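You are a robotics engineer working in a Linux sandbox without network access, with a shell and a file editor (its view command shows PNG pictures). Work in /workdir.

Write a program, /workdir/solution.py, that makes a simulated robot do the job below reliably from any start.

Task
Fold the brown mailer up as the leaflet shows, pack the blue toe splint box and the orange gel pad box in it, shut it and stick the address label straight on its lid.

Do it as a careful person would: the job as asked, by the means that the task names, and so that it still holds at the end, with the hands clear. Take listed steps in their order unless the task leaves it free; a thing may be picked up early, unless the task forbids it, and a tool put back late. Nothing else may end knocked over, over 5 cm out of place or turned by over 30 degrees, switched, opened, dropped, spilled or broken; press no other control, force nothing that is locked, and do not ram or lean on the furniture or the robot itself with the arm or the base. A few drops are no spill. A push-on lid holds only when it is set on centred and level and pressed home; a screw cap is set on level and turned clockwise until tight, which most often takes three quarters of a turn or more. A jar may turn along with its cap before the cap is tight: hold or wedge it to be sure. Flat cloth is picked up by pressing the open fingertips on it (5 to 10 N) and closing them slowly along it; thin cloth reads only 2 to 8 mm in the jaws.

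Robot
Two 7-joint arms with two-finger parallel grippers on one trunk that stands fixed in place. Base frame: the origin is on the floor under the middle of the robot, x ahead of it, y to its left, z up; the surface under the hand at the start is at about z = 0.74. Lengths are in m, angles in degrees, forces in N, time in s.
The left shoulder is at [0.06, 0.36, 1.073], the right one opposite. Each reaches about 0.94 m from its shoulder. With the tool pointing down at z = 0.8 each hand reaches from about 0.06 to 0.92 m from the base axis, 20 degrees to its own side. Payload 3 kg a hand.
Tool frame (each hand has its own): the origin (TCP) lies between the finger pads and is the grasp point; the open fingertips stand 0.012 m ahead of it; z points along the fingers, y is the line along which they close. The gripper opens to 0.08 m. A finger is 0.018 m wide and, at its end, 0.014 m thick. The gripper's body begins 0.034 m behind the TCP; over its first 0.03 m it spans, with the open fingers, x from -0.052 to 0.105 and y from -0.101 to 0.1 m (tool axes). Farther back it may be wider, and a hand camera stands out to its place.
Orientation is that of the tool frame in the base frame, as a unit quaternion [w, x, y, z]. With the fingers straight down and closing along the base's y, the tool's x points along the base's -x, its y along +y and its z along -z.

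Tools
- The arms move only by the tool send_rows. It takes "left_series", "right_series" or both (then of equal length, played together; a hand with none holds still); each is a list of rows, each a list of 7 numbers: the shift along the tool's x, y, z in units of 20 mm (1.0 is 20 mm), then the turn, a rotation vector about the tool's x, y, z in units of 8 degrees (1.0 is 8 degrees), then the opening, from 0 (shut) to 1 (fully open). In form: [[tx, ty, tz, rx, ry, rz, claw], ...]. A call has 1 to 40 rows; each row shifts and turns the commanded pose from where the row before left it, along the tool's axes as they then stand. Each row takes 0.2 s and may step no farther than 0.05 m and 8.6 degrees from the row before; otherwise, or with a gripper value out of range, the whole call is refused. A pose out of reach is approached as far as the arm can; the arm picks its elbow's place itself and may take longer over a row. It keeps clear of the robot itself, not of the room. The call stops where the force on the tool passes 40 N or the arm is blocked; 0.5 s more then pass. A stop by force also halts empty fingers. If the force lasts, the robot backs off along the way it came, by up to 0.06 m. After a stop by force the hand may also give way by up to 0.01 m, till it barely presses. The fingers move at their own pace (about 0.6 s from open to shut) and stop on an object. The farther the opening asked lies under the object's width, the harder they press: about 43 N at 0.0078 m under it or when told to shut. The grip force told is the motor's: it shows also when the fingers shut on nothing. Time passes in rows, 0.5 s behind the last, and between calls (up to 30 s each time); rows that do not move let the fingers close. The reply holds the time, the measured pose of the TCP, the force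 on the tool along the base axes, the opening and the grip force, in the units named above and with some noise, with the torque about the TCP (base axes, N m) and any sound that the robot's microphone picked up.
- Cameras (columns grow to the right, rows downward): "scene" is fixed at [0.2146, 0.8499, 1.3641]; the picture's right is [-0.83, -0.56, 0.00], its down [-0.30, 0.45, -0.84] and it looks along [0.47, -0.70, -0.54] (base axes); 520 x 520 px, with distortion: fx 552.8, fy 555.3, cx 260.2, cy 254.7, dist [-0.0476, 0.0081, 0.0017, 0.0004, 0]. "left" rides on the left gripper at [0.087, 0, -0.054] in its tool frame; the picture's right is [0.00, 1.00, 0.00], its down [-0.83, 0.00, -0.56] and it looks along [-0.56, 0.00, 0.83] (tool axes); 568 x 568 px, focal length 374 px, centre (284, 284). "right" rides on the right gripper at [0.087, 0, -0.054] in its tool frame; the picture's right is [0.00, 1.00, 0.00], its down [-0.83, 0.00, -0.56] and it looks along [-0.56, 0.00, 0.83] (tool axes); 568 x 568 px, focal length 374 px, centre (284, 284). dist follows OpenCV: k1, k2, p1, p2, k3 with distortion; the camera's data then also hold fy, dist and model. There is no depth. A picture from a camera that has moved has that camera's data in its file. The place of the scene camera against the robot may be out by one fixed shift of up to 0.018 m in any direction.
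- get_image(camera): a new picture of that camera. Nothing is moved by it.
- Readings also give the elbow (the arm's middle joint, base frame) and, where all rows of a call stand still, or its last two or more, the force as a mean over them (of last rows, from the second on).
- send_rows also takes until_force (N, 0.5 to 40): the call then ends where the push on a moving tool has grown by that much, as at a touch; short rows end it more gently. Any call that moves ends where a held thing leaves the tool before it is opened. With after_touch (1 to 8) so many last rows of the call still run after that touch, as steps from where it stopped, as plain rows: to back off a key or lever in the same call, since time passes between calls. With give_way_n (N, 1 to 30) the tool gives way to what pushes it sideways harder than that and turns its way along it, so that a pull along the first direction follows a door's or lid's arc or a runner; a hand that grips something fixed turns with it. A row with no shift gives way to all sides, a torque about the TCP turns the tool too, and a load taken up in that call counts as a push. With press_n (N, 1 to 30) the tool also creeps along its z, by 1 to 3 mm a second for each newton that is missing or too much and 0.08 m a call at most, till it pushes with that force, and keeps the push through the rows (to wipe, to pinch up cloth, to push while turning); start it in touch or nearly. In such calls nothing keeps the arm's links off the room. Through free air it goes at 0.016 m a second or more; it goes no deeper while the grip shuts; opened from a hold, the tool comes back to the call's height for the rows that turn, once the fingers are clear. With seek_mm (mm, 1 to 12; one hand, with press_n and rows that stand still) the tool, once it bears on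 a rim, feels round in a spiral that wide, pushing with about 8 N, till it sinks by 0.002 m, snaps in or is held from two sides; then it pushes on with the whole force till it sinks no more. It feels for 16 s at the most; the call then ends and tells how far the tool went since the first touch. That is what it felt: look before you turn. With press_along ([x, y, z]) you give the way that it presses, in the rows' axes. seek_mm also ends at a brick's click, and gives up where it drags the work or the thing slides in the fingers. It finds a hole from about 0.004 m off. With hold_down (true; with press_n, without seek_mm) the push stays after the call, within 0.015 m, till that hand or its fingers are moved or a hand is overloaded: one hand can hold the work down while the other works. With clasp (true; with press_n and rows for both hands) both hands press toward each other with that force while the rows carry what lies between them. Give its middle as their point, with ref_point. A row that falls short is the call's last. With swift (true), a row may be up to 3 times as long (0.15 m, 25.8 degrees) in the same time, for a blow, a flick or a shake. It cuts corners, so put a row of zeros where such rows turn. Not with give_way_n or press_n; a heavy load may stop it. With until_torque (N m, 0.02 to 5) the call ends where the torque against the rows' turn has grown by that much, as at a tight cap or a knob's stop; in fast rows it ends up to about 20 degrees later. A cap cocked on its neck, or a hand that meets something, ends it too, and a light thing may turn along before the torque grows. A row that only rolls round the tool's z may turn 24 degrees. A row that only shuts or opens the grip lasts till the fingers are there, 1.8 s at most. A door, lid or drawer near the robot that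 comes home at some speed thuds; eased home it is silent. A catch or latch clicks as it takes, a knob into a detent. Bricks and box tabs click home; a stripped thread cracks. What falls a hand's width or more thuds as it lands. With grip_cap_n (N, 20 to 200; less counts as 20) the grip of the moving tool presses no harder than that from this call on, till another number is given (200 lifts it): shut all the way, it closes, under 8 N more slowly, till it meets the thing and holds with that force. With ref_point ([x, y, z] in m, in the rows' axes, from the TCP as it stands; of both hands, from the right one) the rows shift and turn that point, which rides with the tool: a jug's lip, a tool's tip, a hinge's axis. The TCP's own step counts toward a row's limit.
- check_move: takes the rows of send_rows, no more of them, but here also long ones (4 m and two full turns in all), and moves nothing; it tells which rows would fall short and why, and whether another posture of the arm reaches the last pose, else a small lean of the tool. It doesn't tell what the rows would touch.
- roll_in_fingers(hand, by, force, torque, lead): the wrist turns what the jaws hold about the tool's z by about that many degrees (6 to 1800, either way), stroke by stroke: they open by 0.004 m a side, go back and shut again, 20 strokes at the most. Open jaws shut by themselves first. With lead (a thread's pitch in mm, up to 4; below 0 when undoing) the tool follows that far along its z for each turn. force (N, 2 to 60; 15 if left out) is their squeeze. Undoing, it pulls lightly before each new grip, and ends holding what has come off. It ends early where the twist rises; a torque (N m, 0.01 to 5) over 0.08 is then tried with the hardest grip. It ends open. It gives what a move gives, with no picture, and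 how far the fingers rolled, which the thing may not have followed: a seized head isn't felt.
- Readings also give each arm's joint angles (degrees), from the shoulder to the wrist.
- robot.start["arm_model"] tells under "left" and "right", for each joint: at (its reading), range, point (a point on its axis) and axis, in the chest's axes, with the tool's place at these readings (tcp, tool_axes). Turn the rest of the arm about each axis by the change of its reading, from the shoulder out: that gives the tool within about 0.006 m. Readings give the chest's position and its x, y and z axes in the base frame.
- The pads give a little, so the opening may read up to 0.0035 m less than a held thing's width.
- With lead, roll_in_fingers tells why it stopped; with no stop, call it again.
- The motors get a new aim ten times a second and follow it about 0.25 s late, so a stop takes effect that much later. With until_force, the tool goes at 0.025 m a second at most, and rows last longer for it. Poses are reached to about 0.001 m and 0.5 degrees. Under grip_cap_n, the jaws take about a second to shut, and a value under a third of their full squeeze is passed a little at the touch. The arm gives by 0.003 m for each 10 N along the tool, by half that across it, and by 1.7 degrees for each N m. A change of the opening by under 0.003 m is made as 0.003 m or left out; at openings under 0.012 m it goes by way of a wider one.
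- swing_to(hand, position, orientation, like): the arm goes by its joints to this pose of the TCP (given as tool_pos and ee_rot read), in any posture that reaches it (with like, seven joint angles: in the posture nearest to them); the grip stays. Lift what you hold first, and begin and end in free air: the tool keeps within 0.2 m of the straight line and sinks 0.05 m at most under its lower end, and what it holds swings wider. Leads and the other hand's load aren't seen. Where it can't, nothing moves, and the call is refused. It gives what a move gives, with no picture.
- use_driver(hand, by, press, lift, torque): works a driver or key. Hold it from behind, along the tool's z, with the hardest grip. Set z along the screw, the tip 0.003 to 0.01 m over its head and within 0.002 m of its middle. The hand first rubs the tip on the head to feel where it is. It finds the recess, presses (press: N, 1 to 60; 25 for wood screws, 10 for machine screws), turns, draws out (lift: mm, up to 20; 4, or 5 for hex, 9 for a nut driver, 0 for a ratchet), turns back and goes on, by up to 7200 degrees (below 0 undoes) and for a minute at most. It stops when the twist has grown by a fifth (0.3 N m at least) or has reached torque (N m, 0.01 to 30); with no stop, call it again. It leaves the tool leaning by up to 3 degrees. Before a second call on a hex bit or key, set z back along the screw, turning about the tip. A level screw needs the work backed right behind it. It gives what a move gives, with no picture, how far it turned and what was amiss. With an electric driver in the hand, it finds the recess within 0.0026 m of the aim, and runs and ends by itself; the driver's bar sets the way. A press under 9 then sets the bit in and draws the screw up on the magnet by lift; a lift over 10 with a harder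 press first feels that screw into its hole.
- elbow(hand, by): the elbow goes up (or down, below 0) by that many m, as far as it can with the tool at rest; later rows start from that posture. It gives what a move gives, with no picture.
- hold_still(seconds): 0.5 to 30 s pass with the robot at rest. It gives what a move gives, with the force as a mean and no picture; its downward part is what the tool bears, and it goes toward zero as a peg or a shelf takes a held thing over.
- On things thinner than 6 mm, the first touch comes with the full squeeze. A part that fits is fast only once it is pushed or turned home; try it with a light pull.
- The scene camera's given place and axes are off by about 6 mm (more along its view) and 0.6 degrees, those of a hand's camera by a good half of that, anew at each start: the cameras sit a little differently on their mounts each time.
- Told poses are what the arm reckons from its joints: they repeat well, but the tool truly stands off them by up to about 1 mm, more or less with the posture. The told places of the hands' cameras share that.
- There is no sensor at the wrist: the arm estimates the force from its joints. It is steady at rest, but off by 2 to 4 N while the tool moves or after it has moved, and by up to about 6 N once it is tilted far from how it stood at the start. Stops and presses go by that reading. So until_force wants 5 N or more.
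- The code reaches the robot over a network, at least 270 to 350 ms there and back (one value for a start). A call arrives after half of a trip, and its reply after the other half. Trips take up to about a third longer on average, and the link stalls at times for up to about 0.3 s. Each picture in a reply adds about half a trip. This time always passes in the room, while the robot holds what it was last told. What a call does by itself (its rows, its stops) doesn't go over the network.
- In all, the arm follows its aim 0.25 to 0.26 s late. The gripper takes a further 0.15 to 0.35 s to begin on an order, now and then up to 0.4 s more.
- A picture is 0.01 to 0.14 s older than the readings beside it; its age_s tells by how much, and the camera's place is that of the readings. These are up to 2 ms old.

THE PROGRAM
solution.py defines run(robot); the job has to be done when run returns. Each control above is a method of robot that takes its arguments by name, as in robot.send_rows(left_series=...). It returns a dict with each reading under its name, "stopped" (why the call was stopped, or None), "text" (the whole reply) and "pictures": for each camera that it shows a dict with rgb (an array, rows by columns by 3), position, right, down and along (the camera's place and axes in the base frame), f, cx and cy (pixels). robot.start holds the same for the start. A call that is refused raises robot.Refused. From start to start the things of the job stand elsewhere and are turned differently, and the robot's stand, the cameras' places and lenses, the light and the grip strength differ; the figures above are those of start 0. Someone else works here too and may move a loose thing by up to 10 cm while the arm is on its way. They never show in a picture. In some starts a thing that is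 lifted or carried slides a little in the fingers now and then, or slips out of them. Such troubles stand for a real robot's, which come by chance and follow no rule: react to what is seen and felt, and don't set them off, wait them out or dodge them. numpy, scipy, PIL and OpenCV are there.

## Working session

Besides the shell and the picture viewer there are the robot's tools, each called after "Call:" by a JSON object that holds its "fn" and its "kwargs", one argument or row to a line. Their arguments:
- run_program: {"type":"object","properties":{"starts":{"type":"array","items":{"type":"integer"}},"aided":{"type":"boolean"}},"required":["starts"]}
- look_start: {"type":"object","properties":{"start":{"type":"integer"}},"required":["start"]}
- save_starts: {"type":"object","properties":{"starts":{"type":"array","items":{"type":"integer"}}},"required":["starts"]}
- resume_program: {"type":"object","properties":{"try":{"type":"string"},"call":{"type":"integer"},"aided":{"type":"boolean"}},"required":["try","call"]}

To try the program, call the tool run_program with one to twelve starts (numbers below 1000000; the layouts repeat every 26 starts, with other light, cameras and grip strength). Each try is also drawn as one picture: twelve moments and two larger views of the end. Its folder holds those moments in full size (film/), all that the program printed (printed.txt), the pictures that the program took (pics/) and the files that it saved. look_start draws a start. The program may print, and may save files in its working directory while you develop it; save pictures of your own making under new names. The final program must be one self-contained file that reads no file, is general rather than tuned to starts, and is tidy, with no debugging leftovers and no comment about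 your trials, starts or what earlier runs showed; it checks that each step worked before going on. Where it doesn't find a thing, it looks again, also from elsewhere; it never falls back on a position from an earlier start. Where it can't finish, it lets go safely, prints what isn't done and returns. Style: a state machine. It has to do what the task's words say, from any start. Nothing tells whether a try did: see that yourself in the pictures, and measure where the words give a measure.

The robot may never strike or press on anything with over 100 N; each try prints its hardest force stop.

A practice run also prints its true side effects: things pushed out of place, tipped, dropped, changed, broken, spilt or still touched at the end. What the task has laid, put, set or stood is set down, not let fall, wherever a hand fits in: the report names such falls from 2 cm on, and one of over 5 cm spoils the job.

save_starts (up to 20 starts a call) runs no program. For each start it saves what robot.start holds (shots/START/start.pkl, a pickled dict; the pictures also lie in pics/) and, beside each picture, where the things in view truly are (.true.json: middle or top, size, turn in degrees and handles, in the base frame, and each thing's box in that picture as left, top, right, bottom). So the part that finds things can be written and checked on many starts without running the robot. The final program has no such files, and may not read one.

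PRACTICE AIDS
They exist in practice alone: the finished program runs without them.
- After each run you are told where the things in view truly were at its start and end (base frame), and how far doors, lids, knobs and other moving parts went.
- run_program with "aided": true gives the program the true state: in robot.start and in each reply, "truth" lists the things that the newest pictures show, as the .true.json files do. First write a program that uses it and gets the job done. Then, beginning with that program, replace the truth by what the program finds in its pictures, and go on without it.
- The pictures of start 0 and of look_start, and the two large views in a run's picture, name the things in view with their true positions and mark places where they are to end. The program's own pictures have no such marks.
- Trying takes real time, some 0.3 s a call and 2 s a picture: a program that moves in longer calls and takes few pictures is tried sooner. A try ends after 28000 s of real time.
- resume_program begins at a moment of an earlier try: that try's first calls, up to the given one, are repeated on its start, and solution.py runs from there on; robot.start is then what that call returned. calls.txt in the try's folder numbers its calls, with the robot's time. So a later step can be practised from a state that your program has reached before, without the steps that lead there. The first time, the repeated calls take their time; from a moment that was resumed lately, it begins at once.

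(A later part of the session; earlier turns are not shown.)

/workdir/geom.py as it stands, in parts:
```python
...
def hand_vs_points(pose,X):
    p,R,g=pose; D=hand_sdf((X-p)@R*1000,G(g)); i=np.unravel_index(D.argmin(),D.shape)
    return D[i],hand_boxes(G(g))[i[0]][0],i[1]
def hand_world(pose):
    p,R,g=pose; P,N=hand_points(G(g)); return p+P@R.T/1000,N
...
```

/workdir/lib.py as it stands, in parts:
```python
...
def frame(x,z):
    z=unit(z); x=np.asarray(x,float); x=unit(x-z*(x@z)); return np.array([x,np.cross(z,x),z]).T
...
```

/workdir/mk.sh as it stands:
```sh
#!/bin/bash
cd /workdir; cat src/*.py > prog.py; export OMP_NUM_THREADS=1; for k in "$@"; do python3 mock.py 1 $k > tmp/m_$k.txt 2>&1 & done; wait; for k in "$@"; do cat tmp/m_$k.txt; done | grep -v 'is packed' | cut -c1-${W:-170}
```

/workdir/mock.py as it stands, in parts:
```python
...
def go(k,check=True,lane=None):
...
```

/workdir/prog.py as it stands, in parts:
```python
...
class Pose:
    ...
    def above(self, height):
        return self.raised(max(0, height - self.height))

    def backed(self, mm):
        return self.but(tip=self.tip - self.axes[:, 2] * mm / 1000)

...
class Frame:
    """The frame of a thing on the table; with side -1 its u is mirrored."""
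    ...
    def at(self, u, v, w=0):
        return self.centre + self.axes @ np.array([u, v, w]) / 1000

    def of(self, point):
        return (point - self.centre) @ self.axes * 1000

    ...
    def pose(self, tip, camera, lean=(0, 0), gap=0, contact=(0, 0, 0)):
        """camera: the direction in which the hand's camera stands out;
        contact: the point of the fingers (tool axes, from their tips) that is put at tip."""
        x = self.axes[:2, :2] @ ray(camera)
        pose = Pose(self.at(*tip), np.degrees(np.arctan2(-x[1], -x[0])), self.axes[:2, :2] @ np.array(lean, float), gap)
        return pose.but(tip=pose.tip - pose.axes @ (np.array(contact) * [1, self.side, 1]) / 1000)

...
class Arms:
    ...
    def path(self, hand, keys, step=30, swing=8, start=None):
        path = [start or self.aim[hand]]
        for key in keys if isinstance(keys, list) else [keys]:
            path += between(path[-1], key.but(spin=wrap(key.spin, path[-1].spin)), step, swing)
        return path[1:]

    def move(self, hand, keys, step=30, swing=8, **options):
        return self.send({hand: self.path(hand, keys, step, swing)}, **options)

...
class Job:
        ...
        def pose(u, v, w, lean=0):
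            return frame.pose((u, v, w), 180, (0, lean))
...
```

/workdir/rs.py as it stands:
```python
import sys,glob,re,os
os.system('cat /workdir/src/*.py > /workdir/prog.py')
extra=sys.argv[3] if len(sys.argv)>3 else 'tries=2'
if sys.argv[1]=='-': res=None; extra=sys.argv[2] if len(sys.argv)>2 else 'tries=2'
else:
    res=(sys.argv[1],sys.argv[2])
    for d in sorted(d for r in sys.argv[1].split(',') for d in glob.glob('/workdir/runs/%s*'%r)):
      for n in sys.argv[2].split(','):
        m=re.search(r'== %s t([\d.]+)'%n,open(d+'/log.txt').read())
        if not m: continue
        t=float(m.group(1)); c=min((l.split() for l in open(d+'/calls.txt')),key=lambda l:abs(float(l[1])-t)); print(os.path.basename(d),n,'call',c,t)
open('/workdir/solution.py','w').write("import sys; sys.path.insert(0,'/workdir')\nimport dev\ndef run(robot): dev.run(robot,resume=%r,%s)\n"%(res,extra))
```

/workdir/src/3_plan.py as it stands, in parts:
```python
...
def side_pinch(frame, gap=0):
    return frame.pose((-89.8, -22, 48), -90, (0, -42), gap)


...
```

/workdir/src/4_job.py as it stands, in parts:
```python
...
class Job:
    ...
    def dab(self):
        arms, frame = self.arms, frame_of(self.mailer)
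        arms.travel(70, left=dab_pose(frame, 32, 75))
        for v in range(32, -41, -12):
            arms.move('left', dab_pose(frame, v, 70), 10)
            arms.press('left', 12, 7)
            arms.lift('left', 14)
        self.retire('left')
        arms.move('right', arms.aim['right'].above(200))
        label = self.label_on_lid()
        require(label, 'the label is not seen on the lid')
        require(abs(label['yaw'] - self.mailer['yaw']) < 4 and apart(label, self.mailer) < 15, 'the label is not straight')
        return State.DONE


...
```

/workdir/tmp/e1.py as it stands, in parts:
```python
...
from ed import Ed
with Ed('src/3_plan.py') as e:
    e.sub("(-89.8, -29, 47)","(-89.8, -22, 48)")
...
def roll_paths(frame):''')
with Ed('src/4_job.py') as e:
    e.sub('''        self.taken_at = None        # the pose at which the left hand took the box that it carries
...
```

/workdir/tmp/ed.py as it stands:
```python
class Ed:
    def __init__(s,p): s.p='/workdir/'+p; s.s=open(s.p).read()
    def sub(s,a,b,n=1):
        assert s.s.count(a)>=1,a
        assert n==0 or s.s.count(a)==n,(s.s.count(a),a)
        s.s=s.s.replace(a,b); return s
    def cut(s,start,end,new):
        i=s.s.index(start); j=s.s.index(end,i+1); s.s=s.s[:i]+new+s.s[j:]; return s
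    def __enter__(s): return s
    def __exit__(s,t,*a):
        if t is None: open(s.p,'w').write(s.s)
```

```bash
cd /workdir && cat mock.py; cat tmp/c5.py; time ./mk.sh 1 9
```

```text
"""runs prog.Job offline on a perfect robot, with the expected states in place of vision, and checks clearances"""
import sys, numpy as np, pickle, time, prog as P, geom as G
sys.path.insert(0,'/workdir/tmp')
from k4 import detail
from data import load,true_pose
class Refused(Exception): pass
class Robot:
    Refused=Refused
    def __init__(s,k,check=True):
        s.start=pickle.load(open('/workdir/shots/0/start.pkl','rb')); s.p={};s.R={};s.g={};s.t=0;s.check=check; s.q={h:G.ARM[h].q0.copy() for h in P.HANDS}; s.job=None; s.worst={}; s.seq=[]; s.sw=[]; s.calls=0
        for h in P.HANDS:
            w,x,y,z=s.start[h+'_ee_rot']; s.p[h]=np.array(s.start[h+'_tool_pos']); s.R[h]=P.Rotation.from_quat([x,y,z,w]).as_matrix(); s.g[h]=1
    def reply(s):
        r={'stopped':None,'heard':'click','text':'every row is in reach','time':s.t}
        for h in P.HANDS:
            r[h+'_joint angles']=np.degrees(s.q[h]); q=P.Rotation.from_matrix(s.R[h]).as_quat(); r[h+'_ee_rot']=[q[3],*q[:3]]; r[h+'_tool_pos']=s.p[h].copy(); st=s.job.state.name
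            tip=(s.p[h]+0.012*s.R[h][:,2])[2]; r[h+'_force']=[0,0,max(0,(0.743-tip)*3000) if h in s.job.arms.bearing and st not in('LABEL','DAB') else 12*(tip<0.805 and st in('LABEL','DAB'))]
            r[h+'_opening']=max(s.g[h]*.08,.047 if h=='left' and st in('CLEAR','PACK_BLUE','PACK_ORANGE') else .009 if st=='SHUT' and abs(s.R[h][2,2])<.8 else .003)
        return r
    def note(s,key,v,info):
        key=(s.job.state.name,key)
        if v<s.worst.get(key,(1e9,))[0]: s.worst[key]=(round(float(v)),info,round(s.t))
    def send_rows(s,left_series=None,right_series=None,**kw):
        S={'left':left_series,'right':right_series}; n=len(left_series or right_series); s.calls+=1; assert 0<n<=40
        for i in range(n):
            for h,rows in S.items():
                if rows:
                    r=np.array(rows[i]); assert np.linalg.norm(r[:3])*.02<=.05 and np.linalg.norm(r[3:6])*8<=8.6,(s.job.state,r)
                    s.p[h]=s.p[h]+s.R[h]@r[:3]*.02; s.R[h]=s.R[h]@P.turn(r[3:6]*8); s.g[h]=r[6]
                    if s.check:
                        s.q[h],e=G.ARM[h].track(s.p[h],s.R[h],s.q[h])
                        if e>3: s.note('reach '+h,-e,np.round(s.p[h],2))
                        m=np.degrees(np.minimum(s.q[h]-G.ARM[h].lim[:,0],G.ARM[h].lim[:,1]-s.q[h]))
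                        if m.min()<8: s.note('limit '+h,m.min(),s.js(h))
            s.t+=.2; s.seq.append((s.job.state.name,s.calls,{h:(s.p[h].copy(),s.R[h].copy(),s.g[h]) for h in P.HANDS}))
            if s.check and (i%2 or i==n-1): s.clear(S)
        s.t+=.9; return s.reply()
    def clear(s,S,tag=''):
        po={h:(s.p[h],s.R[h],s.g[h]) for h in P.HANDS}
        d=G.arm_arm(s.q,po)
        if d<55: s.note(tag+'AA',d,detail(s.q,s.g)[0][1]+' L'+s.js('left')+' R'+s.js('right'))
        if np.linalg.norm(s.p['left']-s.p['right'])<.3:
            d,a,b=G.hand_hand(po['left'],po['right'])
            if d<15: s.note(tag+'HH',d,a+'/'+b)
        if s.job.table:
            for h in P.HANDS:
                if S.get(h) and s.p[h][2]<1.0:
                    X,N=G.hand_world(po[h]); X=X[::3]; N=N[::3]
                    if tag and (X[:,2].min()-.74)*1000<90: s.note(tag+h+' low',(X[:,2].min()-.74)*1000,N[X[:,2].argmin()])
                    for name,st in s.job.table.things.items():
                        size=P.GOODS.get(name,P.FEEDER_SIZE)
                        if name!='feeder' and (s.job.taken_at or s.job.state.name in('SHUT','LABEL','DAB') or s.job.state.name[:4] in('PACK','CLEA')): continue
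                        d=np.maximum(P.clearance(st,size,X),(X[:,2]-.74)*1000-size[2])
                        if d.min()<(30 if tag else 12): s.note(tag+h+' '+name,d.min(),N[d.argmin()])
                    if s.job.mailer.get('back') and not s.sliding():
                        pts=np.vstack([np.linspace(a,b,8) for sol,nm in zip(P.MAILER.solids(s.job.mailer),P.MAILER.panels) if nm in('lid','tuck') or nm[0]=='wing' for a,b in zip(sol,np.roll(sol,1,0))])
                        d,nm,_=G.hand_vs_points(po[h],pts)
                        if d<(30 if tag else 8) and (tag or not(h=='left' and s.job.state.name in('BACK_WALL','SHUT','LABEL','DAB'))): s.note(tag+h+' lid',d,nm)
    def sliding(s):
        f=sys._getframe()
        while f:
            if f.f_code.co_name=='move' and f.f_back.f_code.co_name=='hold' and f.f_locals['keys'] is f.f_back.f_locals['slide']: return True
            f=f.f_back
    def js(s,h): return ','.join('%.0f'%x for x in np.degrees(s.q[h]))
    def swing_to(s,hand,position,orientation,like):
        p=np.array(position); R=P.Rotation.from_quat(np.roll(orientation,-1)).as_matrix(); s.t+=3.5; q0=s.q[hand]
        q,e=G.ARM[hand].near(p,R,np.radians(like)); s.sw.append('%s%s%.0f'%(s.job.state.name[:2],hand[0],like[2]))
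        if e>3: s.note('swing reach '+hand,-e,np.round(p,2))
        for k in np.linspace(0,1,12)[1:-1]:
            s.q[hand]=q0+(q-q0)*k; s.p[hand],s.R[hand]=G.ARM[hand].fk(s.q[hand])[:2]
            if s.check: s.clear({hand:1},'sw ')
        s.q[hand],s.p[hand],s.R[hand]=q,p,R; return s.reply()
    def hold_still(s,seconds): s.t+=seconds+.4; return s.reply()
    def check_move(s,**k): return s.reply()
def go(k,check=True,lane=None):
    d,t=load(k); c,yaw=true_pose(t); R=Robot(k,check); J=P.Job(R); R.job=J; st=lambda n:{'x':t[n]['centre'][0]*1000,'y':t[n]['centre'][1]*1000,'yaw':t[n]['yaw']}
    L=st('address label'); pics=[0]
    def views(self,hands=P.HANDS): pics[0]+=len(hands); R.t+=.5*len(hands); return [None]*len(hands)
    P.Eyes.views=views; P.track_mailer=lambda v,s,f:{**s,**f}; P.find_good=lambda v,n,*a:dict(J.table.things[n]); P.find_feeder=lambda *a:J.table.things['feeder']; P.find_label=lambda *a:L; P.label_over_lid=lambda v,f,*a:P.state_of(f)
    J.mailer={'x':c[0]*1000,'y':c[1]*1000,'yaw':yaw}; T=J.table=P.Table(.45 if k in(3,4,8,10) else .4,LEFT[k])
    T.things={'blue':st('blue toe splint box'),'orange':st('orange gel pad box'),'feeder':P.state_of(P.Frame(P.frame_of(L).at(0,48),L['yaw']))}; T.choose_lane(); T.lane=lane or T.lane; J.state=P.State.CLEAR
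    J.arms.travel(200,**{h:P.overhead(np.array([.68,c[1]+.15*s]),200,spin=-150*s) for h,s in P.OUTWARD.items()}); R.worst={}
    plan=P.Table.plan_drag; legs=[]
    def plan2(m,g):
        t0=time.time(); r=plan(T,m,g); fr=P.glide(P.frame_of(m),r[0],20,6,50); rim=P.MAILER.footprint(m); rim=P.frame_of(m).of(rim)
        cl=min(P.clearance(s,z,f.centre+rim@f.axes.T/1000).min() for f in fr for s,z in T.others())
        legs.append('%s%d>(%.0f %.0f)%+.0f c%.0f r%.0f %.1fs'%(r[1][0],r[2],(r[0].centre[0]-T.edge)*1000,(r[0].centre[1]-T.lane)*1000,r[0].yaw-m['yaw'],cl,T.drag_risk(fr,rim)[0],time.time()-t0)); return r
    T.plan_drag=plan2; before=dict(T.things); J.run()
    print(k,'lane %.2f t %.0f pics %d'%(T.lane,R.t,pics[0]),{n:'%.0f,%.0f'%(s['x']-before[n]['x'],s['y']-before[n]['y']) for n,s in T.things.items() if s!=before[n]},' | '.join(legs))
    print('    ',*R.sw)
    for key,v in R.worst.items(): print('    ',*key,*v)
try: LEFT=pickle.load(open('tmp/left.pkl','rb'))
except Exception:
    import v8; LEFT={}
    for k in range(13):
        V,t,E=v8.views(k); e=.45 if k in(3,4,8,10) else .4; LEFT[k]=P.table_edge([V[8]],1,np.arange(.5,.95,.002),np.arange(e+.03,e+.6,.004))
    pickle.dump(LEFT,open('tmp/left.pkl','wb'))
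if __name__=='__main__':
    for k in sys.argv[2:]: go(int(k.split(':')[0]),sys.argv[1]=='1',float((k+':0').split(':')[1]))
import sys; sys.path.insert(0,'/workdir')
import mock, prog as P, numpy as np
sw=mock.Robot.swing_to; sr=mock.Robot.send_rows
def a(s,hand,**k):
    r=sw(s,hand,**k)
    if s.job.state.name==sys.argv[2]: print('%.0f swing'%s.t,hand,np.round(k['position'],2),np.round(k['like']),s.js(hand))
    return r
def b(s,**k):
    r=sr(s,**k)
    if s.job.state.name==sys.argv[2]: print('%.0f rows'%s.t,*[(h,np.round(s.p[h],2).tolist(),s.js(h)) for h in P.HANDS if h+'_series' in k])
    return r
mock.Robot.swing_to=a; mock.Robot.send_rows=b
mock.go(int(sys.argv[1]))
1 lane 0.10 t 910 pics 55 {} l-124>(85 108)+0 c101 r152 0.3s | l-124>(155 0)-107 c104 r0 0.0s | l124>(155 0)-7 c104 r0 0.0s | l124>(32 0)-90 c97 r0 0.0s
     WIl0 WIr-0 WIr16 WIl8 WIl0 WIr-0 WIl21 WIr-1 WIl0 WIr-0 TUl0 TUr-0 TUr12 TUl44 TUl0 TUr-0 BAr33 BAl10 BAl0 BAr-0 FRl8 FRr-24 FRl0 FRr-0 LEr54 LEl1 LEl0 LEl-2 LEl0 LE
     WINGS AA 44 r.block/l6 L42,26,-8,115,5,40,-58 R3,-4,25,131,2,53,-63 41
     WINGS limit left 7 10,-5,8,167,68,27,-136 71
     FRONT_WALL left lid 6 cam 293
     LEFT_EARS HH 10 body/block 377
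     RIGHT_EARS HH 10 block/body 447
     RIGHT_WALL right lid 7 cam 513
     PACK_BLUE left lid 6 fing+ 689
     PACK_ORANGE left lid 6 fing+ 717
     SHUT AA 45 l.body/w L8,8,13,141,63,35,-35 R30,45,4,98,72,33,-119 782
     LABEL right lid 4 pad+ 861
     DAB sw right low -37 pad- 909
     DAB sw right lid 6 body 909
     DAB sw right feeder 20 cam 909
9 lane 0.10 t 939 pics 57 {'blue': '11,8'} l124>(51 52)+0 c55 r29 0.3s | l124>(155 0)+171 c68 r0 0.0s | l124>(155 0)+71 c83 r0 0.0s | l124>(32 0)-90 c83 r0 0.0s
     WIl0 WIr-0 WIr16 WIl8 WIl0 WIr-0 WIl21 WIr-1 WIl0 WIr-0 TUl0 TUr-0 TUr12 TUl44 TUl0 TUr-0 BAr33 BAl10 BAl0 BAr-0 FRl8 FRr-24 FRl0 FRr-0 LEr54 LEl1 LEl0 LEl-2 LEl0 LE
     WINGS limit left 7 10,-5,8,167,68,27,-136 96
     WINGS AA 51 r.wrist/l6 L17,26,8,145,-22,10,-44 R54,27,-4,131,55,32,-90 147
     FRONT_WALL left lid 6 cam 318
     LEFT_EARS HH 10 body/block 402
     RIGHT_EARS HH 10 block/body 472
     RIGHT_WALL right lid 7 cam 538
     PACK_BLUE left lid 6 fing+ 717
     PACK_ORANGE left lid 6 fing+ 748
     SHUT AA 45 l.body/w L8,8,13,141,63,35,-35 R30,45,4,98,72,33,-119 813
     LABEL right lid 4 pad- 890
real	0m20.105s
user	0m38.973s
sys	0m0.158s
```

```bash
cd /workdir && python3 tmp/c5.py 1 DAB | grep -v '^ ' | tail -8; python3 tmp/c5.py 1 LABEL | grep -v '^ '| tail -22;  python3 tmp/c5.py 1 SHUT | grep -v '^ '
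```

```text
897 rows ('left', [0.52, 0.06, 0.83], '2,26,29,131,36,16,-96')
899 rows ('left', [0.52, 0.06, 0.87], '2,20,29,133,36,21,-93')
902 swing left [0.52 0.37 1.02] [ -1. -11.   0. 138.   0.  52. -91.] -1,-11,-0,138,-0,52,-91
904 rows ('right', [0.52, -0.03, 0.95], '-57,85,77,133,-60,22,-130')
905 rows ('left', [0.52, 0.37, 1.02], '-1,-11,-0,138,-0,52,-91') ('right', [0.52, -0.03, 0.95], '-57,85,77,133,-60,22,-130')
909 swing right [ 0.52 -0.07  1.02] [ 32.   3.  -0. 122.   0.  55. -58.] 32,3,0,122,-0,55,-58
The mailer is packed, shut and labelled.
1 lane 0.10 t 910 pics 55 {} l-124>(85 108)+0 c101 r152 0.3s | l-124>(155 0)-107 c104 r0 0.0s | l124>(155 0)-7 c104 r0 0.0s | l124>(32 0)-90 c97 r0 0.0s
824 rows ('right', [0.48, -0.28, 0.95], '19,-9,-8,148,-2,40,12')
828 swing right [ 0.45 -0.25  0.93] [ -18.  -15.   46.  162. -105.   38.   62.] -18,-15,46,162,-104,38,62
830 rows ('right', [0.46, -0.25, 0.83], '-19,17,46,157,-121,64,72')
832 rows ('right', [0.48, -0.27, 0.82], '-21,20,43,154,-125,63,71')
836 rows ('right', [0.47, -0.26, 0.87], '-22,7,48,158,-118,54,69')
838 rows ('right', [0.44, -0.25, 0.94], '-19,-19,49,163,-101,35,61')
843 rows ('right', [0.52, 0.07, 0.87], '-36,86,67,119,-67,9,-123')
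847 swing left [0.52 0.16 1.02] [-11.  -4.  34. 131.   3.  53. -69.] -11,-5,34,131,3,53,-69
849 rows ('right', [0.52, 0.07, 0.85], '-35,87,66,119,-68,9,-124')
852 rows ('right', [0.52, 0.07, 0.82], '-36,90,63,118,-68,8,-127')
856 rows ('left', [0.52, 0.13, 0.82], '-7,23,31,136,39,18,-106')
858 rows ('left', [0.52, 0.13, 0.81], '-7,25,31,136,40,17,-107')
862 rows ('left', [0.52, 0.13, 0.81], '-7,25,31,136,40,17,-107') ('right', [0.52, 0.05, 0.84], '-40,89,64,121,-68,10,-128')
864 rows ('left', [0.52, 0.13, 0.81], '-7,25,31,136,40,17,-107') ('right', [0.52, -0.03, 0.91], '-56,87,73,132,-62,19,-132')
865 rows ('left', [0.52, 0.13, 0.83], '-7,23,31,136,39,19,-105')
The mailer is packed, shut and labelled.
1 lane 0.10 t 910 pics 55 {} l-124>(85 108)+0 c101 r152 0.3s | l-124>(155 0)-107 c104 r0 0.0s | l124>(155 0)-7 c104 r0 0.0s | l124>(32 0)-90 c97 r0 0.0s
724 rows ('left', [0.48, 0.07, 0.96], '55,2,-20,133,1,45,-56') ('right', [0.54, -0.12, 1.02], '27,1,0,125,-0,54,-63')
728 swing left [0.54 0.32 1.02] [  5.  -8.   0. 135.   0.  52. -85.] 5,-8,-0,135,-0,52,-85
731 swing right [0.43 0.04 0.94] [ 46.   9.   1. 127.  -0.  44. -43.] 46,9,1,127,-0,44,-43
733 rows ('right', [0.43, 0.04, 0.83], '46,23,1,128,-1,29,-42')
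735 rows ('right', [0.43, 0.04, 0.78], '46,29,1,126,-1,24,-43')
737 rows ('right', [0.43, 0.04, 0.78], '46,29,1,126,-1,24,-43')
741 rows ('right', [0.58, 0.04, 0.78], '22,45,17,99,-19,39,-131')
745 swing left [0.52 0.37 1.02] [ -1. -11.   0. 138.   0.  52. -91.] -1,-11,-0,138,-0,52,-91
746 rows ('right', [0.58, 0.04, 0.78], '22,45,17,99,-19,39,-131')
748 rows ('right', [0.58, 0.04, 0.93], '18,30,22,100,-14,52,-134')
750 rows ('left', [0.52, 0.37, 1.02], '-1,-11,-0,138,-0,52,-91') ('right', [0.58, 0.04, 0.93], '18,30,22,100,-14,52,-134')
753 swing right [ 0.52 -0.07  1.02] [ 32.   3.  -0. 122.   0.  55. -58.] 32,3,0,122,-0,55,-58
758 swing right [0.61 0.02 0.92] [  29.   27.    0.  109.   64.   40. -110.] 29,27,0,109,64,40,-110
759 rows ('right', [0.61, 0.04, 0.83], '29,39,3,104,71,35,-119')
763 rows ('right', [0.61, 0.07, 0.8], '30,45,4,98,72,33,-119')
764 rows ('right', [0.61, 0.07, 0.8], '30,45,4,98,72,33,-119')
768 swing left [0.5  0.39 0.96] [-17.   7.  -6. 134.  54.  79. -54.] -17,7,-6,134,53,79,-54
770 rows ('left', [0.5, 0.32, 0.88], '-12,15,-1,138,63,68,-61')
777 rows ('left', [0.5, 0.15, 0.89], '8,8,13,141,63,35,-35')
783 rows ('right', [0.61, 0.07, 0.8], '30,45,4,98,72,33,-119')
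785 rows ('right', [0.61, 0.0, 0.87], '27,31,1,110,69,39,-118')
789 swing right [ 0.52 -0.18  1.02] [ 21.  -5.  -0. 132.   0.  53. -69.] 21,-5,0,132,0,53,-69
794 rows ('left', [0.5, 0.07, 0.83], '40,24,-4,123,-18,45,51')
796 rows ('left', [0.5, 0.06, 0.82], '22,23,11,133,7,21,25')
798 rows ('left', [0.5, 0.06, 0.81], '22,23,11,133,7,20,25')
811 rows ('left', [0.5, 0.06, 0.84], '22,19,11,133,8,24,25')
813 rows ('left', [0.5, 0.06, 0.96], '21,4,12,132,9,40,26') ('right', [0.52, -0.18, 1.02], '21,-5,0,132,0,53,-69')
816 swing left [0.52 0.37 1.02] [ -1. -11.   0. 138.   0.  52. -91.] -1,-11,-0,138,-0,52,-91
820 swing right [ 0.52 -0.07  1.02] [ 32.   3.  -0. 122.   0.  55. -58.] 32,3,0,122,-0,55,-58
The mailer is packed, shut and labelled.
1 lane 0.10 t 910 pics 55 {} l-124>(85 108)+0 c101 r152 0.3s | l-124>(155 0)-107 c104 r0 0.0s | l124>(155 0)-7 c104 r0 0.0s | l124>(32 0)-90 c97 r0 0.0s
```

```bash
cd /workdir && cat > tmp/s1.py <<'E'
import sys; sys.path.insert(0,'/workdir')
import mock, prog as P, numpy as np, io, contextlib
v,lean=float(sys.argv[1]),float(sys.argv[2])
P.side_pinch=lambda frame,gap=0: frame.pose((-89.8, v, 48), -90, (0, lean), gap)
f=io.StringIO()
with contextlib.redirect_stdout(f): mock.go(1)
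print(v,lean,[l for l in f.getvalue().split('\n') if 'SHUT' in l])
E
export OMP_NUM_THREADS=1; (python3 tmp/s1.py -22 -46; python3 tmp/s1.py -25 -42) & (python3 tmp/s1.py -25 -45; python3 tmp/s1.py -22 -49); wait; git -C /workdir log 2>/dev/null | head -3
```

```text
-22.0 -46.0 []
-25.0 -45.0 []
-25.0 -42.0 ['     SHUT AA 48 l.body/w L8,8,13,141,63,35,-35 R30,45,4,99,73,33,-119 782']
-22.0 -49.0 []
```

```bash
cd /workdir && cat > tmp/s2.py <<'E'
import sys; sys.path.insert(0,'/workdir')
import prog as P, numpy as np, geom as G
fr=P.Frame((0.525,0.1),0,-1)
for v,w,lean in ((-22,48,-42),(-23,48,-44),(-22,48,-46),(-24,49,-45)):
    p=fr.pose((-89.8, v, w), -90, (0, lean), 24)
    X,N=G.hand_world((p.tcp,p.axes,0.3)); L=fr.of(X)
    print(v,w,lean,'low',L[:,2].min().round(1),N[L[:,2].argmin()])
    # front wall top edge
    pts=np.array([fr.at(u,-56.5+d,61.6) for u in np.arange(-90,90,2) for d in (-1.5,1.5)])
    print('  front edge',G.hand_vs_points((p.tcp,p.axes,0.3),pts)[:2], [round(G.hand_vs_points((p.backed(b).tcp,p.axes,0.3),pts)[0],1) for b in (10,20,30,45)])
    pts=np.array([fr.at(-89.8+d,vv,64) for vv in np.arange(-54,54,2) for d in (-1.5,1.5)])
    print('  side top',G.hand_vs_points((p.tcp,p.axes,0.3),pts)[:2])
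E
python3 tmp/s2.py; export OMP_NUM_THREADS=1; python3 tmp/s1.py -23 -44
```

```text
-22 48 -42 low 24.7 cam
  front edge (np.float64(4.923602994273562), 'fing+') [np.float64(5.4), np.float64(6.4), np.float64(6.4), np.float64(13.8)]
  side top (np.float64(10.499999999999943), 'pad-')
-23 48 -44 low 20.7 cam
  front edge (np.float64(3.071519772594522), 'fing+') [np.float64(3.6), np.float64(4.6), np.float64(4.6), np.float64(12.8)]
  side top (np.float64(10.499999999999943), 'pad-')
-22 48 -46 low 16.8 cam
  front edge (np.float64(2.6407049405412675), 'fing+') [np.float64(3.1), np.float64(4.1), np.float64(4.1), np.float64(11.5)]
  side top (np.float64(10.499999999999943), 'pad-')
-24 49 -45 low 19.8 cam
  front edge (np.float64(2.5107647738324985), 'fing+') [np.float64(3.0), np.float64(4.0), np.float64(4.0), np.float64(13.5)]
  side top (np.float64(10.499999999999943), 'pad-')
-23.0 -44.0 ['     SHUT AA 51 l.body/w L8,8,13,141,63,35,-35 R30,45,5,99,75,34,-122 776']
```

```bash
cd /workdir && export OMP_NUM_THREADS=1; python3 tmp/s1.py -19 -47 & python3 tmp/s1.py -18 -48; wait; sed -i 's/for v,w,lean in (.*):$/for v,w,lean in ((-19,48,-47),(-18,48,-48)):/' tmp/s2.py; python3 tmp/s2.py; grep -n "SHUT" -A14 runs/082_start1/log.txt | grep -v track | head -40
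```

```text
-19.0 -47.0 []
-18.0 -48.0 []
-19 48 -47 low 14.9 cam
  front edge (np.float64(4.1055306202292545), 'fing+') [np.float64(4.6), np.float64(5.6), np.float64(5.6), np.float64(10.5)]
  side top (np.float64(9.490646682329036), 'body')
-18 48 -48 low 12.9 cam
  front edge (np.float64(4.15106280878525), 'fing+') [np.float64(4.4), np.float64(5.2), np.float64(5.7), np.float64(9.8)]
  side top (np.float64(8.540696581072098), 'body')
65:== SHUT t836.0 real 1568 
69-  871 TEXT stopped in row 4 (right hand): the force on the tool passed its limit at 43 N (the readings are from after the stop); the commanded pose is now the measured one
70-871 PRINT Could not shut the lid: a hand was stopped: stopped in row 4 (right hand): the force on the tool passed its limit at 43 N (t.
71:== SHUT1 t878.3 real 1640 
74-  894 TEXT stopped in row 4 (right hand): the force on the tool passed its limit at 42 N (the readings are from after the stop); the commanded pose is now the measured one
75-894 PRINT Could not shut the lid: a hand was stopped: stopped in row 4 (right hand): the force on the tool passed its limit at 42 N (t.
76:== SHUT2 t901.1 real 1674 
81-  937 TEXT stopped in row 4 (right hand): the force on the tool passed its limit at 44 N (the readings are from after the stop); the commanded pose is now the measured one
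82-937 PRINT Could not shut the lid: a hand was stopped: stopped in row 4 (right hand): the force on the tool passed its limit at 44 N (t.
83-944 PRINT Not done: shut the lid; lay the label on the lid; press the label down.
84-END t944.5 real 1745 front=91 back=90 lid=-67 tuck=49 Rfear=90 Rbear=90 Rwing=86 Router=90 Rtop=81 Rinner=98 Lfear=90 Lbear=90 Lwing=87 Louter=90 Ltop=88 Linner=91
```

```bash
cd /workdir && python3 - <<'E'
import sys; sys.path.insert(0,'tmp')
from ed import Ed
with Ed('src/3_plan.py') as e: e.sub("(-89.8, -22, 48), -90, (0, -42)","(-89.8, -19, 48), -90, (0, -46)")
with Ed('src/4_job.py') as e: e.sub("arms.move('right', arms.aim['right'].above(200))","arms.move('right', arms.aim['right'].above(240))")
E
./mk.sh 1 3; python3 rs.py - tries=3; cat solution.py
```

```text
1 lane 0.10 t 910 pics 55 {} l-124>(85 108)+0 c101 r152 0.3s | l-124>(155 0)-107 c104 r0 0.0s | l124>(155 0)-7 c104 r0 0.0s | l124>(32 0)-90 c97 r0 0.0s
     WIl0 WIr-0 WIr16 WIl8 WIl0 WIr-0 WIl21 WIr-1 WIl0 WIr-0 TUl0 TUr-0 TUr12 TUl44 TUl0 TUr-0 BAr33 BAl10 BAl0 BAr-0 FRl8 FRr-24 FRl0 FRr-0 LEr54 LEl1 LEl0 LEl-2 LEl0 LE
     WINGS AA 44 r.block/l6 L42,26,-8,115,5,40,-58 R3,-4,25,131,2,53,-63 41
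     WINGS limit left 7 10,-5,8,167,68,27,-136 71
     FRONT_WALL left lid 6 cam 293
     LEFT_EARS HH 10 body/block 377
     RIGHT_EARS HH 10 block/body 447
     RIGHT_WALL right lid 7 cam 513
     PACK_BLUE left lid 6 fing+ 689
     PACK_ORANGE left lid 6 fing+ 717
     SHUT AA 53 l.body/w L8,8,13,141,63,35,-35 R29,46,5,98,78,35,-124 776
     LABEL right lid 4 pad+ 861
     DAB sw right low -22 pad- 909
     DAB sw right lid 7 body 909
     DAB sw right feeder 27 cam 909
3 lane 0.10 t 952 pics 61 {'blue': '60,136', 'orange': '21,106'} r124>(87 -108)+45 c94 r29 0.3s | l124>(155 0)+105 c93 r0 0.0s | l124>(155 0)+5 c93 r0 0.0s | l124>(32 0)-
     WIl0 WIr-0 WIr16 WIl-1 WIl0 WIr-0 WIl24 WIr1 WIl0 WIr-0 TUl0 TUr-0 TUr12 TUl47 TUl0 TUr-0 BAr29 BAl7 BAl0 BAr-0 FRl13 FRr-7 FRl0 FRr-0 LEr27 LEl1 LEl0 LEl4 LEl0 LEr-
     WINGS AA 51 r.wrist/l6 L10,30,12,137,-24,15,-46 R48,31,-3,124,49,35,-87 161
     FRONT_WALL left lid 6 cam 332
     LEFT_EARS HH 10 body/block 416
     RIGHT_EARS HH 10 block/body 485
     RIGHT_WALL right lid 7 cam 551
     PACK_BLUE left lid 6 fing+ 731
     PACK_ORANGE left lid 6 fing+ 759
     LABEL right lid 4 pad- 903
import sys; sys.path.insert(0,'/workdir')
import dev
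def run(robot): dev.run(robot,resume=None,tries=3)
```

Call:
{"fn": "run_program", "kwargs": {
  "starts": [0,1,2,4,5,6,7,8,9,10,11,12],
  "aided": true
}}

```text
start 0: the program ran to its end; ended at 1002 s after 445 calls; force stops 1, the hardest at 40 N; side effects: none; picture: runs/083_start0/film.png
truly, at the start (base frame, m): brown mailer middle [0.694, 0.113, 0.741], turned 80.0 degrees; blue toe splint box middle [0.656, 0.538, 0.749], turned -137.0 degrees; brown mailer inside top [0.69, 0.114, 0.743], turned 80.0 degrees; orange gel pad box middle [0.532, 0.385, 0.748], turned 79.0 degrees; address label middle [0.759, -0.125, 0.815], turned -103.0 degrees; label feeder middle [0.801, -0.135, 0.777], turned -103.0 degrees; brown mailer left inner wall middle [0.661, -0.075, 0.741], turned to 0.0 degrees (shut 90.0, open 0.0); brown mailer left wall top middle [0.666, -0.042, 0.741], turned to 0.0 degrees (shut 90.0, open 0.0); brown mailer left outer wall middle [0.672, -0.009, 0.741], turned to -0.0 degrees (shut 90.0, open 0.0); brown mailer left front ear middle [0.758, -0.015, 0.741], turned to -0.0 degrees (shut 90.0, open 0.0); brown mailer left back ear middle [0.59, 0.015, 0.741], turned to 0.0 degrees (shut 90.0, open 0.0); brown mailer right lid wing middle [0.542, 0.247, 0.741], turned to 0.0 degrees (shut 90.0, open 0.0); brown mailer tuck flap middle [0.444, 0.158, 0.741], turned to -0.0 degrees (shut 90.0, open 0.0); brown mailer lid middle [0.524, 0.144, 0.741], turned to -0.0 degrees (shut 90.0, open 0.0); brown mailer left lid wing middle [0.505, 0.041, 0.741], turned to 0.0 degrees (shut 90.0, open 0.0); brown mailer right back ear middle [0.63, 0.242, 0.741], turned to 0.0 degrees (shut 90.0, open 0.0)
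truly, at the end (base frame, m): brown mailer middle [0.523, 0.092, 0.741], turned 0.0 degrees; address label middle [0.525, 0.092, 0.802], turned -2.0 degrees; brown mailer front wall middle [0.524, 0.035, 0.772], turned to 89.3 degrees (shut 90.0, open 0.0); brown mailer tuck flap middle [0.524, 0.038, 0.771], turned to 88.3 degrees (shut 90.0, open 0.0); brown mailer lid middle [0.523, 0.092, 0.8], turned to 91.3 degrees (shut 90.0, open 0.0); brown mailer left wall top middle [0.433, 0.091, 0.803], turned to 88.1 degrees (shut 90.0, open 0.0); brown mailer right wall top middle [0.613, 0.092, 0.803], turned to 77.2 degrees (shut 90.0, open 0.0); brown mailer left lid wing middle [0.441, 0.092, 0.778], turned to 89.0 degrees (shut 90.0, open 0.0); brown mailer right lid wing middle [0.606, 0.093, 0.778], turned to 89.0 degrees (shut 90.0, open 0.0); brown mailer right inner wall middle [0.61, 0.092, 0.774], turned to 102.0 degrees (shut 90.0, open 0.0); brown mailer left inner wall middle [0.437, 0.091, 0.773], turned to 91.3 degrees (shut 90.0, open 0.0); brown mailer left outer wall middle [0.43, 0.091, 0.772], turned to 89.5 degrees (shut 90.0, open 0.0); brown mailer right outer wall middle [0.617, 0.092, 0.772], turned to 89.7 degrees (shut 90.0, open 0.0); brown mailer back wall middle [0.523, 0.148, 0.772], turned to 91.1 degrees (shut 90.0, open 0.0); label feeder middle [0.801, -0.135, 0.777], turned -103.0 degrees
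truly, parts that move: brown mailer left inner wall turns from 90 (shut) to 0 (open) degrees: 0 at the start, 0 to 104.2 on the way, 91.3 at the end; brown mailer left wall top turns from 90 (shut) to 0 (open) degrees: 0 at the start, 0 to 99.1 on the way, 88.1 at the end; brown mailer left outer wall turns from 90 (shut) to 0 (open) degrees: -0 at the start, -0.3 to 90.4 on the way, 89.5 at the end; brown mailer left front ear turns from 90 (shut) to 0 (open) degrees: -0 at the start, -0 to 150.2 on the way, 89.5 at the end; brown mailer left back ear turns from 90 (shut) to 0 (open) degrees: 0 at the start, -73 to 135.9 on the way, 89.5 at the end; brown mailer right lid wing turns from 90 (shut) to 0 (open) degrees: 0 at the start, 0 to 149.5 on the way, 89 at the end; brown mailer tuck flap turns from 90 (shut) to 0 (open) degrees: -0 at the start, -0 to 160.7 on the way, 88.3 at the end; brown mailer lid turns from 90 (shut) to 0 (open) degrees: -0 at the start, -114.1 to 91.4 on the way, 91.3 at the end
Could not lay the label on the lid: a hand was stopped: stopped in row 4 (left hand): the force on the tool passed its limit at 40 N (th.
The mailer is packed, shut and labelled.

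start 1: the program ran to its end; ended at 970 s after 437 calls; force stops 1, the hardest at 40 N; side effects: none; picture: runs/083_start1/film.png
truly, at the start (base frame, m): brown mailer middle [0.643, 0.233, 0.741], turned -163.0 degrees; blue toe splint box middle [0.581, 0.517, 0.749], turned -83.0 degrees; brown mailer inside top [0.644, 0.229, 0.743], turned -163.0 degrees; orange gel pad box middle [0.679, 0.519, 0.748], turned -63.0 degrees; address label middle [0.515, -0.281, 0.815], turned -116.0 degrees; brown mailer right lid wing middle [0.594, 0.036, 0.741], turned to 0.0 degrees (shut 90.0, open 0.0); brown mailer right front ear middle [0.508, 0.281, 0.741], turned to -0.0 degrees (shut 90.0, open 0.0); brown mailer right back ear middle [0.559, 0.117, 0.741], turned to 0.0 degrees (shut 90.0, open 0.0); brown mailer front wall middle [0.618, 0.315, 0.741], turned to 0.0 degrees (shut 90.0, open 0.0); brown mailer lid middle [0.694, 0.068, 0.741], turned to -0.0 degrees (shut 90.0, open 0.0); brown mailer tuck flap middle [0.718, -0.01, 0.741], turned to -0.0 degrees (shut 90.0, open 0.0); brown mailer right wall top middle [0.492, 0.186, 0.741], turned to 0.0 degrees (shut 90.0, open 0.0); brown mailer right inner wall middle [0.461, 0.176, 0.741], turned to 0.0 degrees (shut 90.0, open 0.0); brown mailer right outer wall middle [0.525, 0.196, 0.741], turned to -0.0 degrees (shut 90.0, open 0.0); brown mailer back wall middle [0.669, 0.149, 0.741], turned to -0.0 degrees (shut 90.0, open 0.0); brown mailer left front ear middle [0.728, 0.348, 0.741], turned to -0.0 degrees (shut 90.0, open 0.0)
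truly, at the end (base frame, m): address label middle [0.526, 0.09, 0.802], turned -1.0 degrees; brown mailer front wall middle [0.525, 0.035, 0.772], turned to 89.3 degrees (shut 90.0, open 0.0); brown mailer tuck flap middle [0.525, 0.038, 0.771], turned to 88.3 degrees (shut 90.0, open 0.0); brown mailer lid middle [0.524, 0.092, 0.8], turned to 91.3 degrees (shut 90.0, open 0.0); brown mailer left wall top middle [0.434, 0.092, 0.803], turned to 88.3 degrees (shut 90.0, open 0.0); brown mailer right wall top middle [0.615, 0.092, 0.803], turned to 79.7 degrees (shut 90.0, open 0.0); brown mailer left lid wing middle [0.442, 0.092, 0.778], turned to 89.0 degrees (shut 90.0, open 0.0); brown mailer right lid wing middle [0.607, 0.093, 0.778], turned to 89.0 degrees (shut 90.0, open 0.0); brown mailer left inner wall middle [0.438, 0.092, 0.773], turned to 91.0 degrees (shut 90.0, open 0.0); brown mailer right inner wall middle [0.611, 0.092, 0.774], turned to 99.5 degrees (shut 90.0, open 0.0); brown mailer left outer wall middle [0.431, 0.092, 0.772], turned to 89.5 degrees (shut 90.0, open 0.0); brown mailer right outer wall middle [0.618, 0.092, 0.772], turned to 89.6 degrees (shut 90.0, open 0.0); brown mailer back wall middle [0.524, 0.148, 0.772], turned to 91.1 degrees (shut 90.0, open 0.0); label feeder middle [0.554, -0.3, 0.777], turned -116.0 degrees
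truly, parts that move: brown mailer right lid wing turns from 90 (shut) to 0 (open) degrees: 0 at the start, 0 to 149.4 on the way, 89 at the end; brown mailer right front ear turns from 90 (shut) to 0 (open) degrees: -0 at the start, -0 to 149 on the way, 89.5 at the end; brown mailer right back ear turns from 90 (shut) to 0 (open) degrees: 0 at the start, -74 to 139.2 on the way, 89.5 at the end; brown mailer front wall turns from 90 (shut) to 0 (open) degrees: 0 at the start, 0 to 132.2 on the way, 89.3 at the end; brown mailer lid turns from 90 (shut) to 0 (open) degrees: -0 at the start, -114.2 to 91.4 on the way, 91.3 at the end; brown mailer tuck flap turns from 90 (shut) to 0 (open) degrees: -0 at the start, -0 to 162.1 on the way, 88.3 at the end; brown mailer right wall top turns from 90 (shut) to 0 (open) degrees: 0 at the start, -0.1 to 82.9 on the way, 79.7 at the end; brown mailer right inner wall turns from 90 (shut) to 0 (open) degrees: 0 at the start, 0 to 115 on the way, 99.5 at the end
Could not crease the wings of the lid: a hand was stopped: stopped in row 22 (left hand): the force on the tool passed its limit at 40 N (t.
The mailer is packed, shut and labelled.

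start 2: the program ran to its end; ended at 1033 s after 447 calls; force stops 0; side effects: none; picture: runs/083_start2/film.png
truly, at the start (base frame, m): brown mailer middle [0.518, 0.101, 0.741], turned -105.0 degrees; blue toe splint box middle [0.509, 0.435, 0.749], turned -101.0 degrees; brown mailer inside top [0.522, 0.1, 0.743], turned -105.0 degrees; orange gel pad box middle [0.677, 0.452, 0.748], turned 94.0 degrees; address label middle [0.557, -0.299, 0.815], turned -86.0 degrees; brown mailer right lid wing middle [0.658, -0.046, 0.741], turned to 0.0 degrees (shut 90.0, open 0.0); brown mailer right back ear middle [0.571, -0.033, 0.741], turned to 0.0 degrees (shut 90.0, open 0.0); brown mailer left inner wall middle [0.568, 0.285, 0.741], turned to 0.0 degrees (shut 90.0, open 0.0); brown mailer lid middle [0.685, 0.055, 0.741], turned to -0.0 degrees (shut 90.0, open 0.0); brown mailer back wall middle [0.602, 0.078, 0.741], turned to -0.0 degrees (shut 90.0, open 0.0); brown mailer left wall top middle [0.56, 0.253, 0.741], turned to 0.0 degrees (shut 90.0, open 0.0); brown mailer left front ear middle [0.466, 0.234, 0.741], turned to -0.0 degrees (shut 90.0, open 0.0); brown mailer tuck flap middle [0.763, 0.034, 0.741], turned to -0.0 degrees (shut 90.0, open 0.0); brown mailer left outer wall middle [0.551, 0.22, 0.741], turned to -0.0 degrees (shut 90.0, open 0.0); brown mailer right outer wall middle [0.486, -0.019, 0.741], turned to -0.0 degrees (shut 90.0, open 0.0); brown mailer right wall top middle [0.477, -0.052, 0.741], turned to 0.0 degrees (shut 90.0, open 0.0)
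truly, at the end (base frame, m): brown mailer middle [0.525, 0.096, 0.741], turned 1.0 degrees; address label middle [0.522, 0.095, 0.802], turned 4.0 degrees; brown mailer front wall middle [0.525, 0.04, 0.772], turned to 89.3 degrees (shut 90.0, open 0.0); brown mailer tuck flap middle [0.525, 0.043, 0.771], turned to 88.3 degrees (shut 90.0, open 0.0); brown mailer lid middle [0.525, 0.097, 0.8], turned to 91.3 degrees (shut 90.0, open 0.0); brown mailer left wall top middle [0.434, 0.095, 0.803], turned to 88.1 degrees (shut 90.0, open 0.0); brown mailer right wall top middle [0.615, 0.098, 0.803], turned to 77.1 degrees (shut 90.0, open 0.0); brown mailer left lid wing middle [0.442, 0.096, 0.778], turned to 89.0 degrees (shut 90.0, open 0.0); brown mailer right lid wing middle [0.607, 0.098, 0.778], turned to 89.0 degrees (shut 90.0, open 0.0); brown mailer left inner wall middle [0.438, 0.095, 0.773], turned to 91.2 degrees (shut 90.0, open 0.0); brown mailer right inner wall middle [0.611, 0.098, 0.774], turned to 102.0 degrees (shut 90.0, open 0.0); brown mailer left outer wall middle [0.431, 0.095, 0.772], turned to 89.5 degrees (shut 90.0, open 0.0); brown mailer right outer wall middle [0.618, 0.098, 0.772], turned to 89.7 degrees (shut 90.0, open 0.0); brown mailer back wall middle [0.524, 0.152, 0.772], turned to 91.1 degrees (shut 90.0, open 0.0); label feeder middle [0.6, -0.297, 0.777], turned -86.0 degrees
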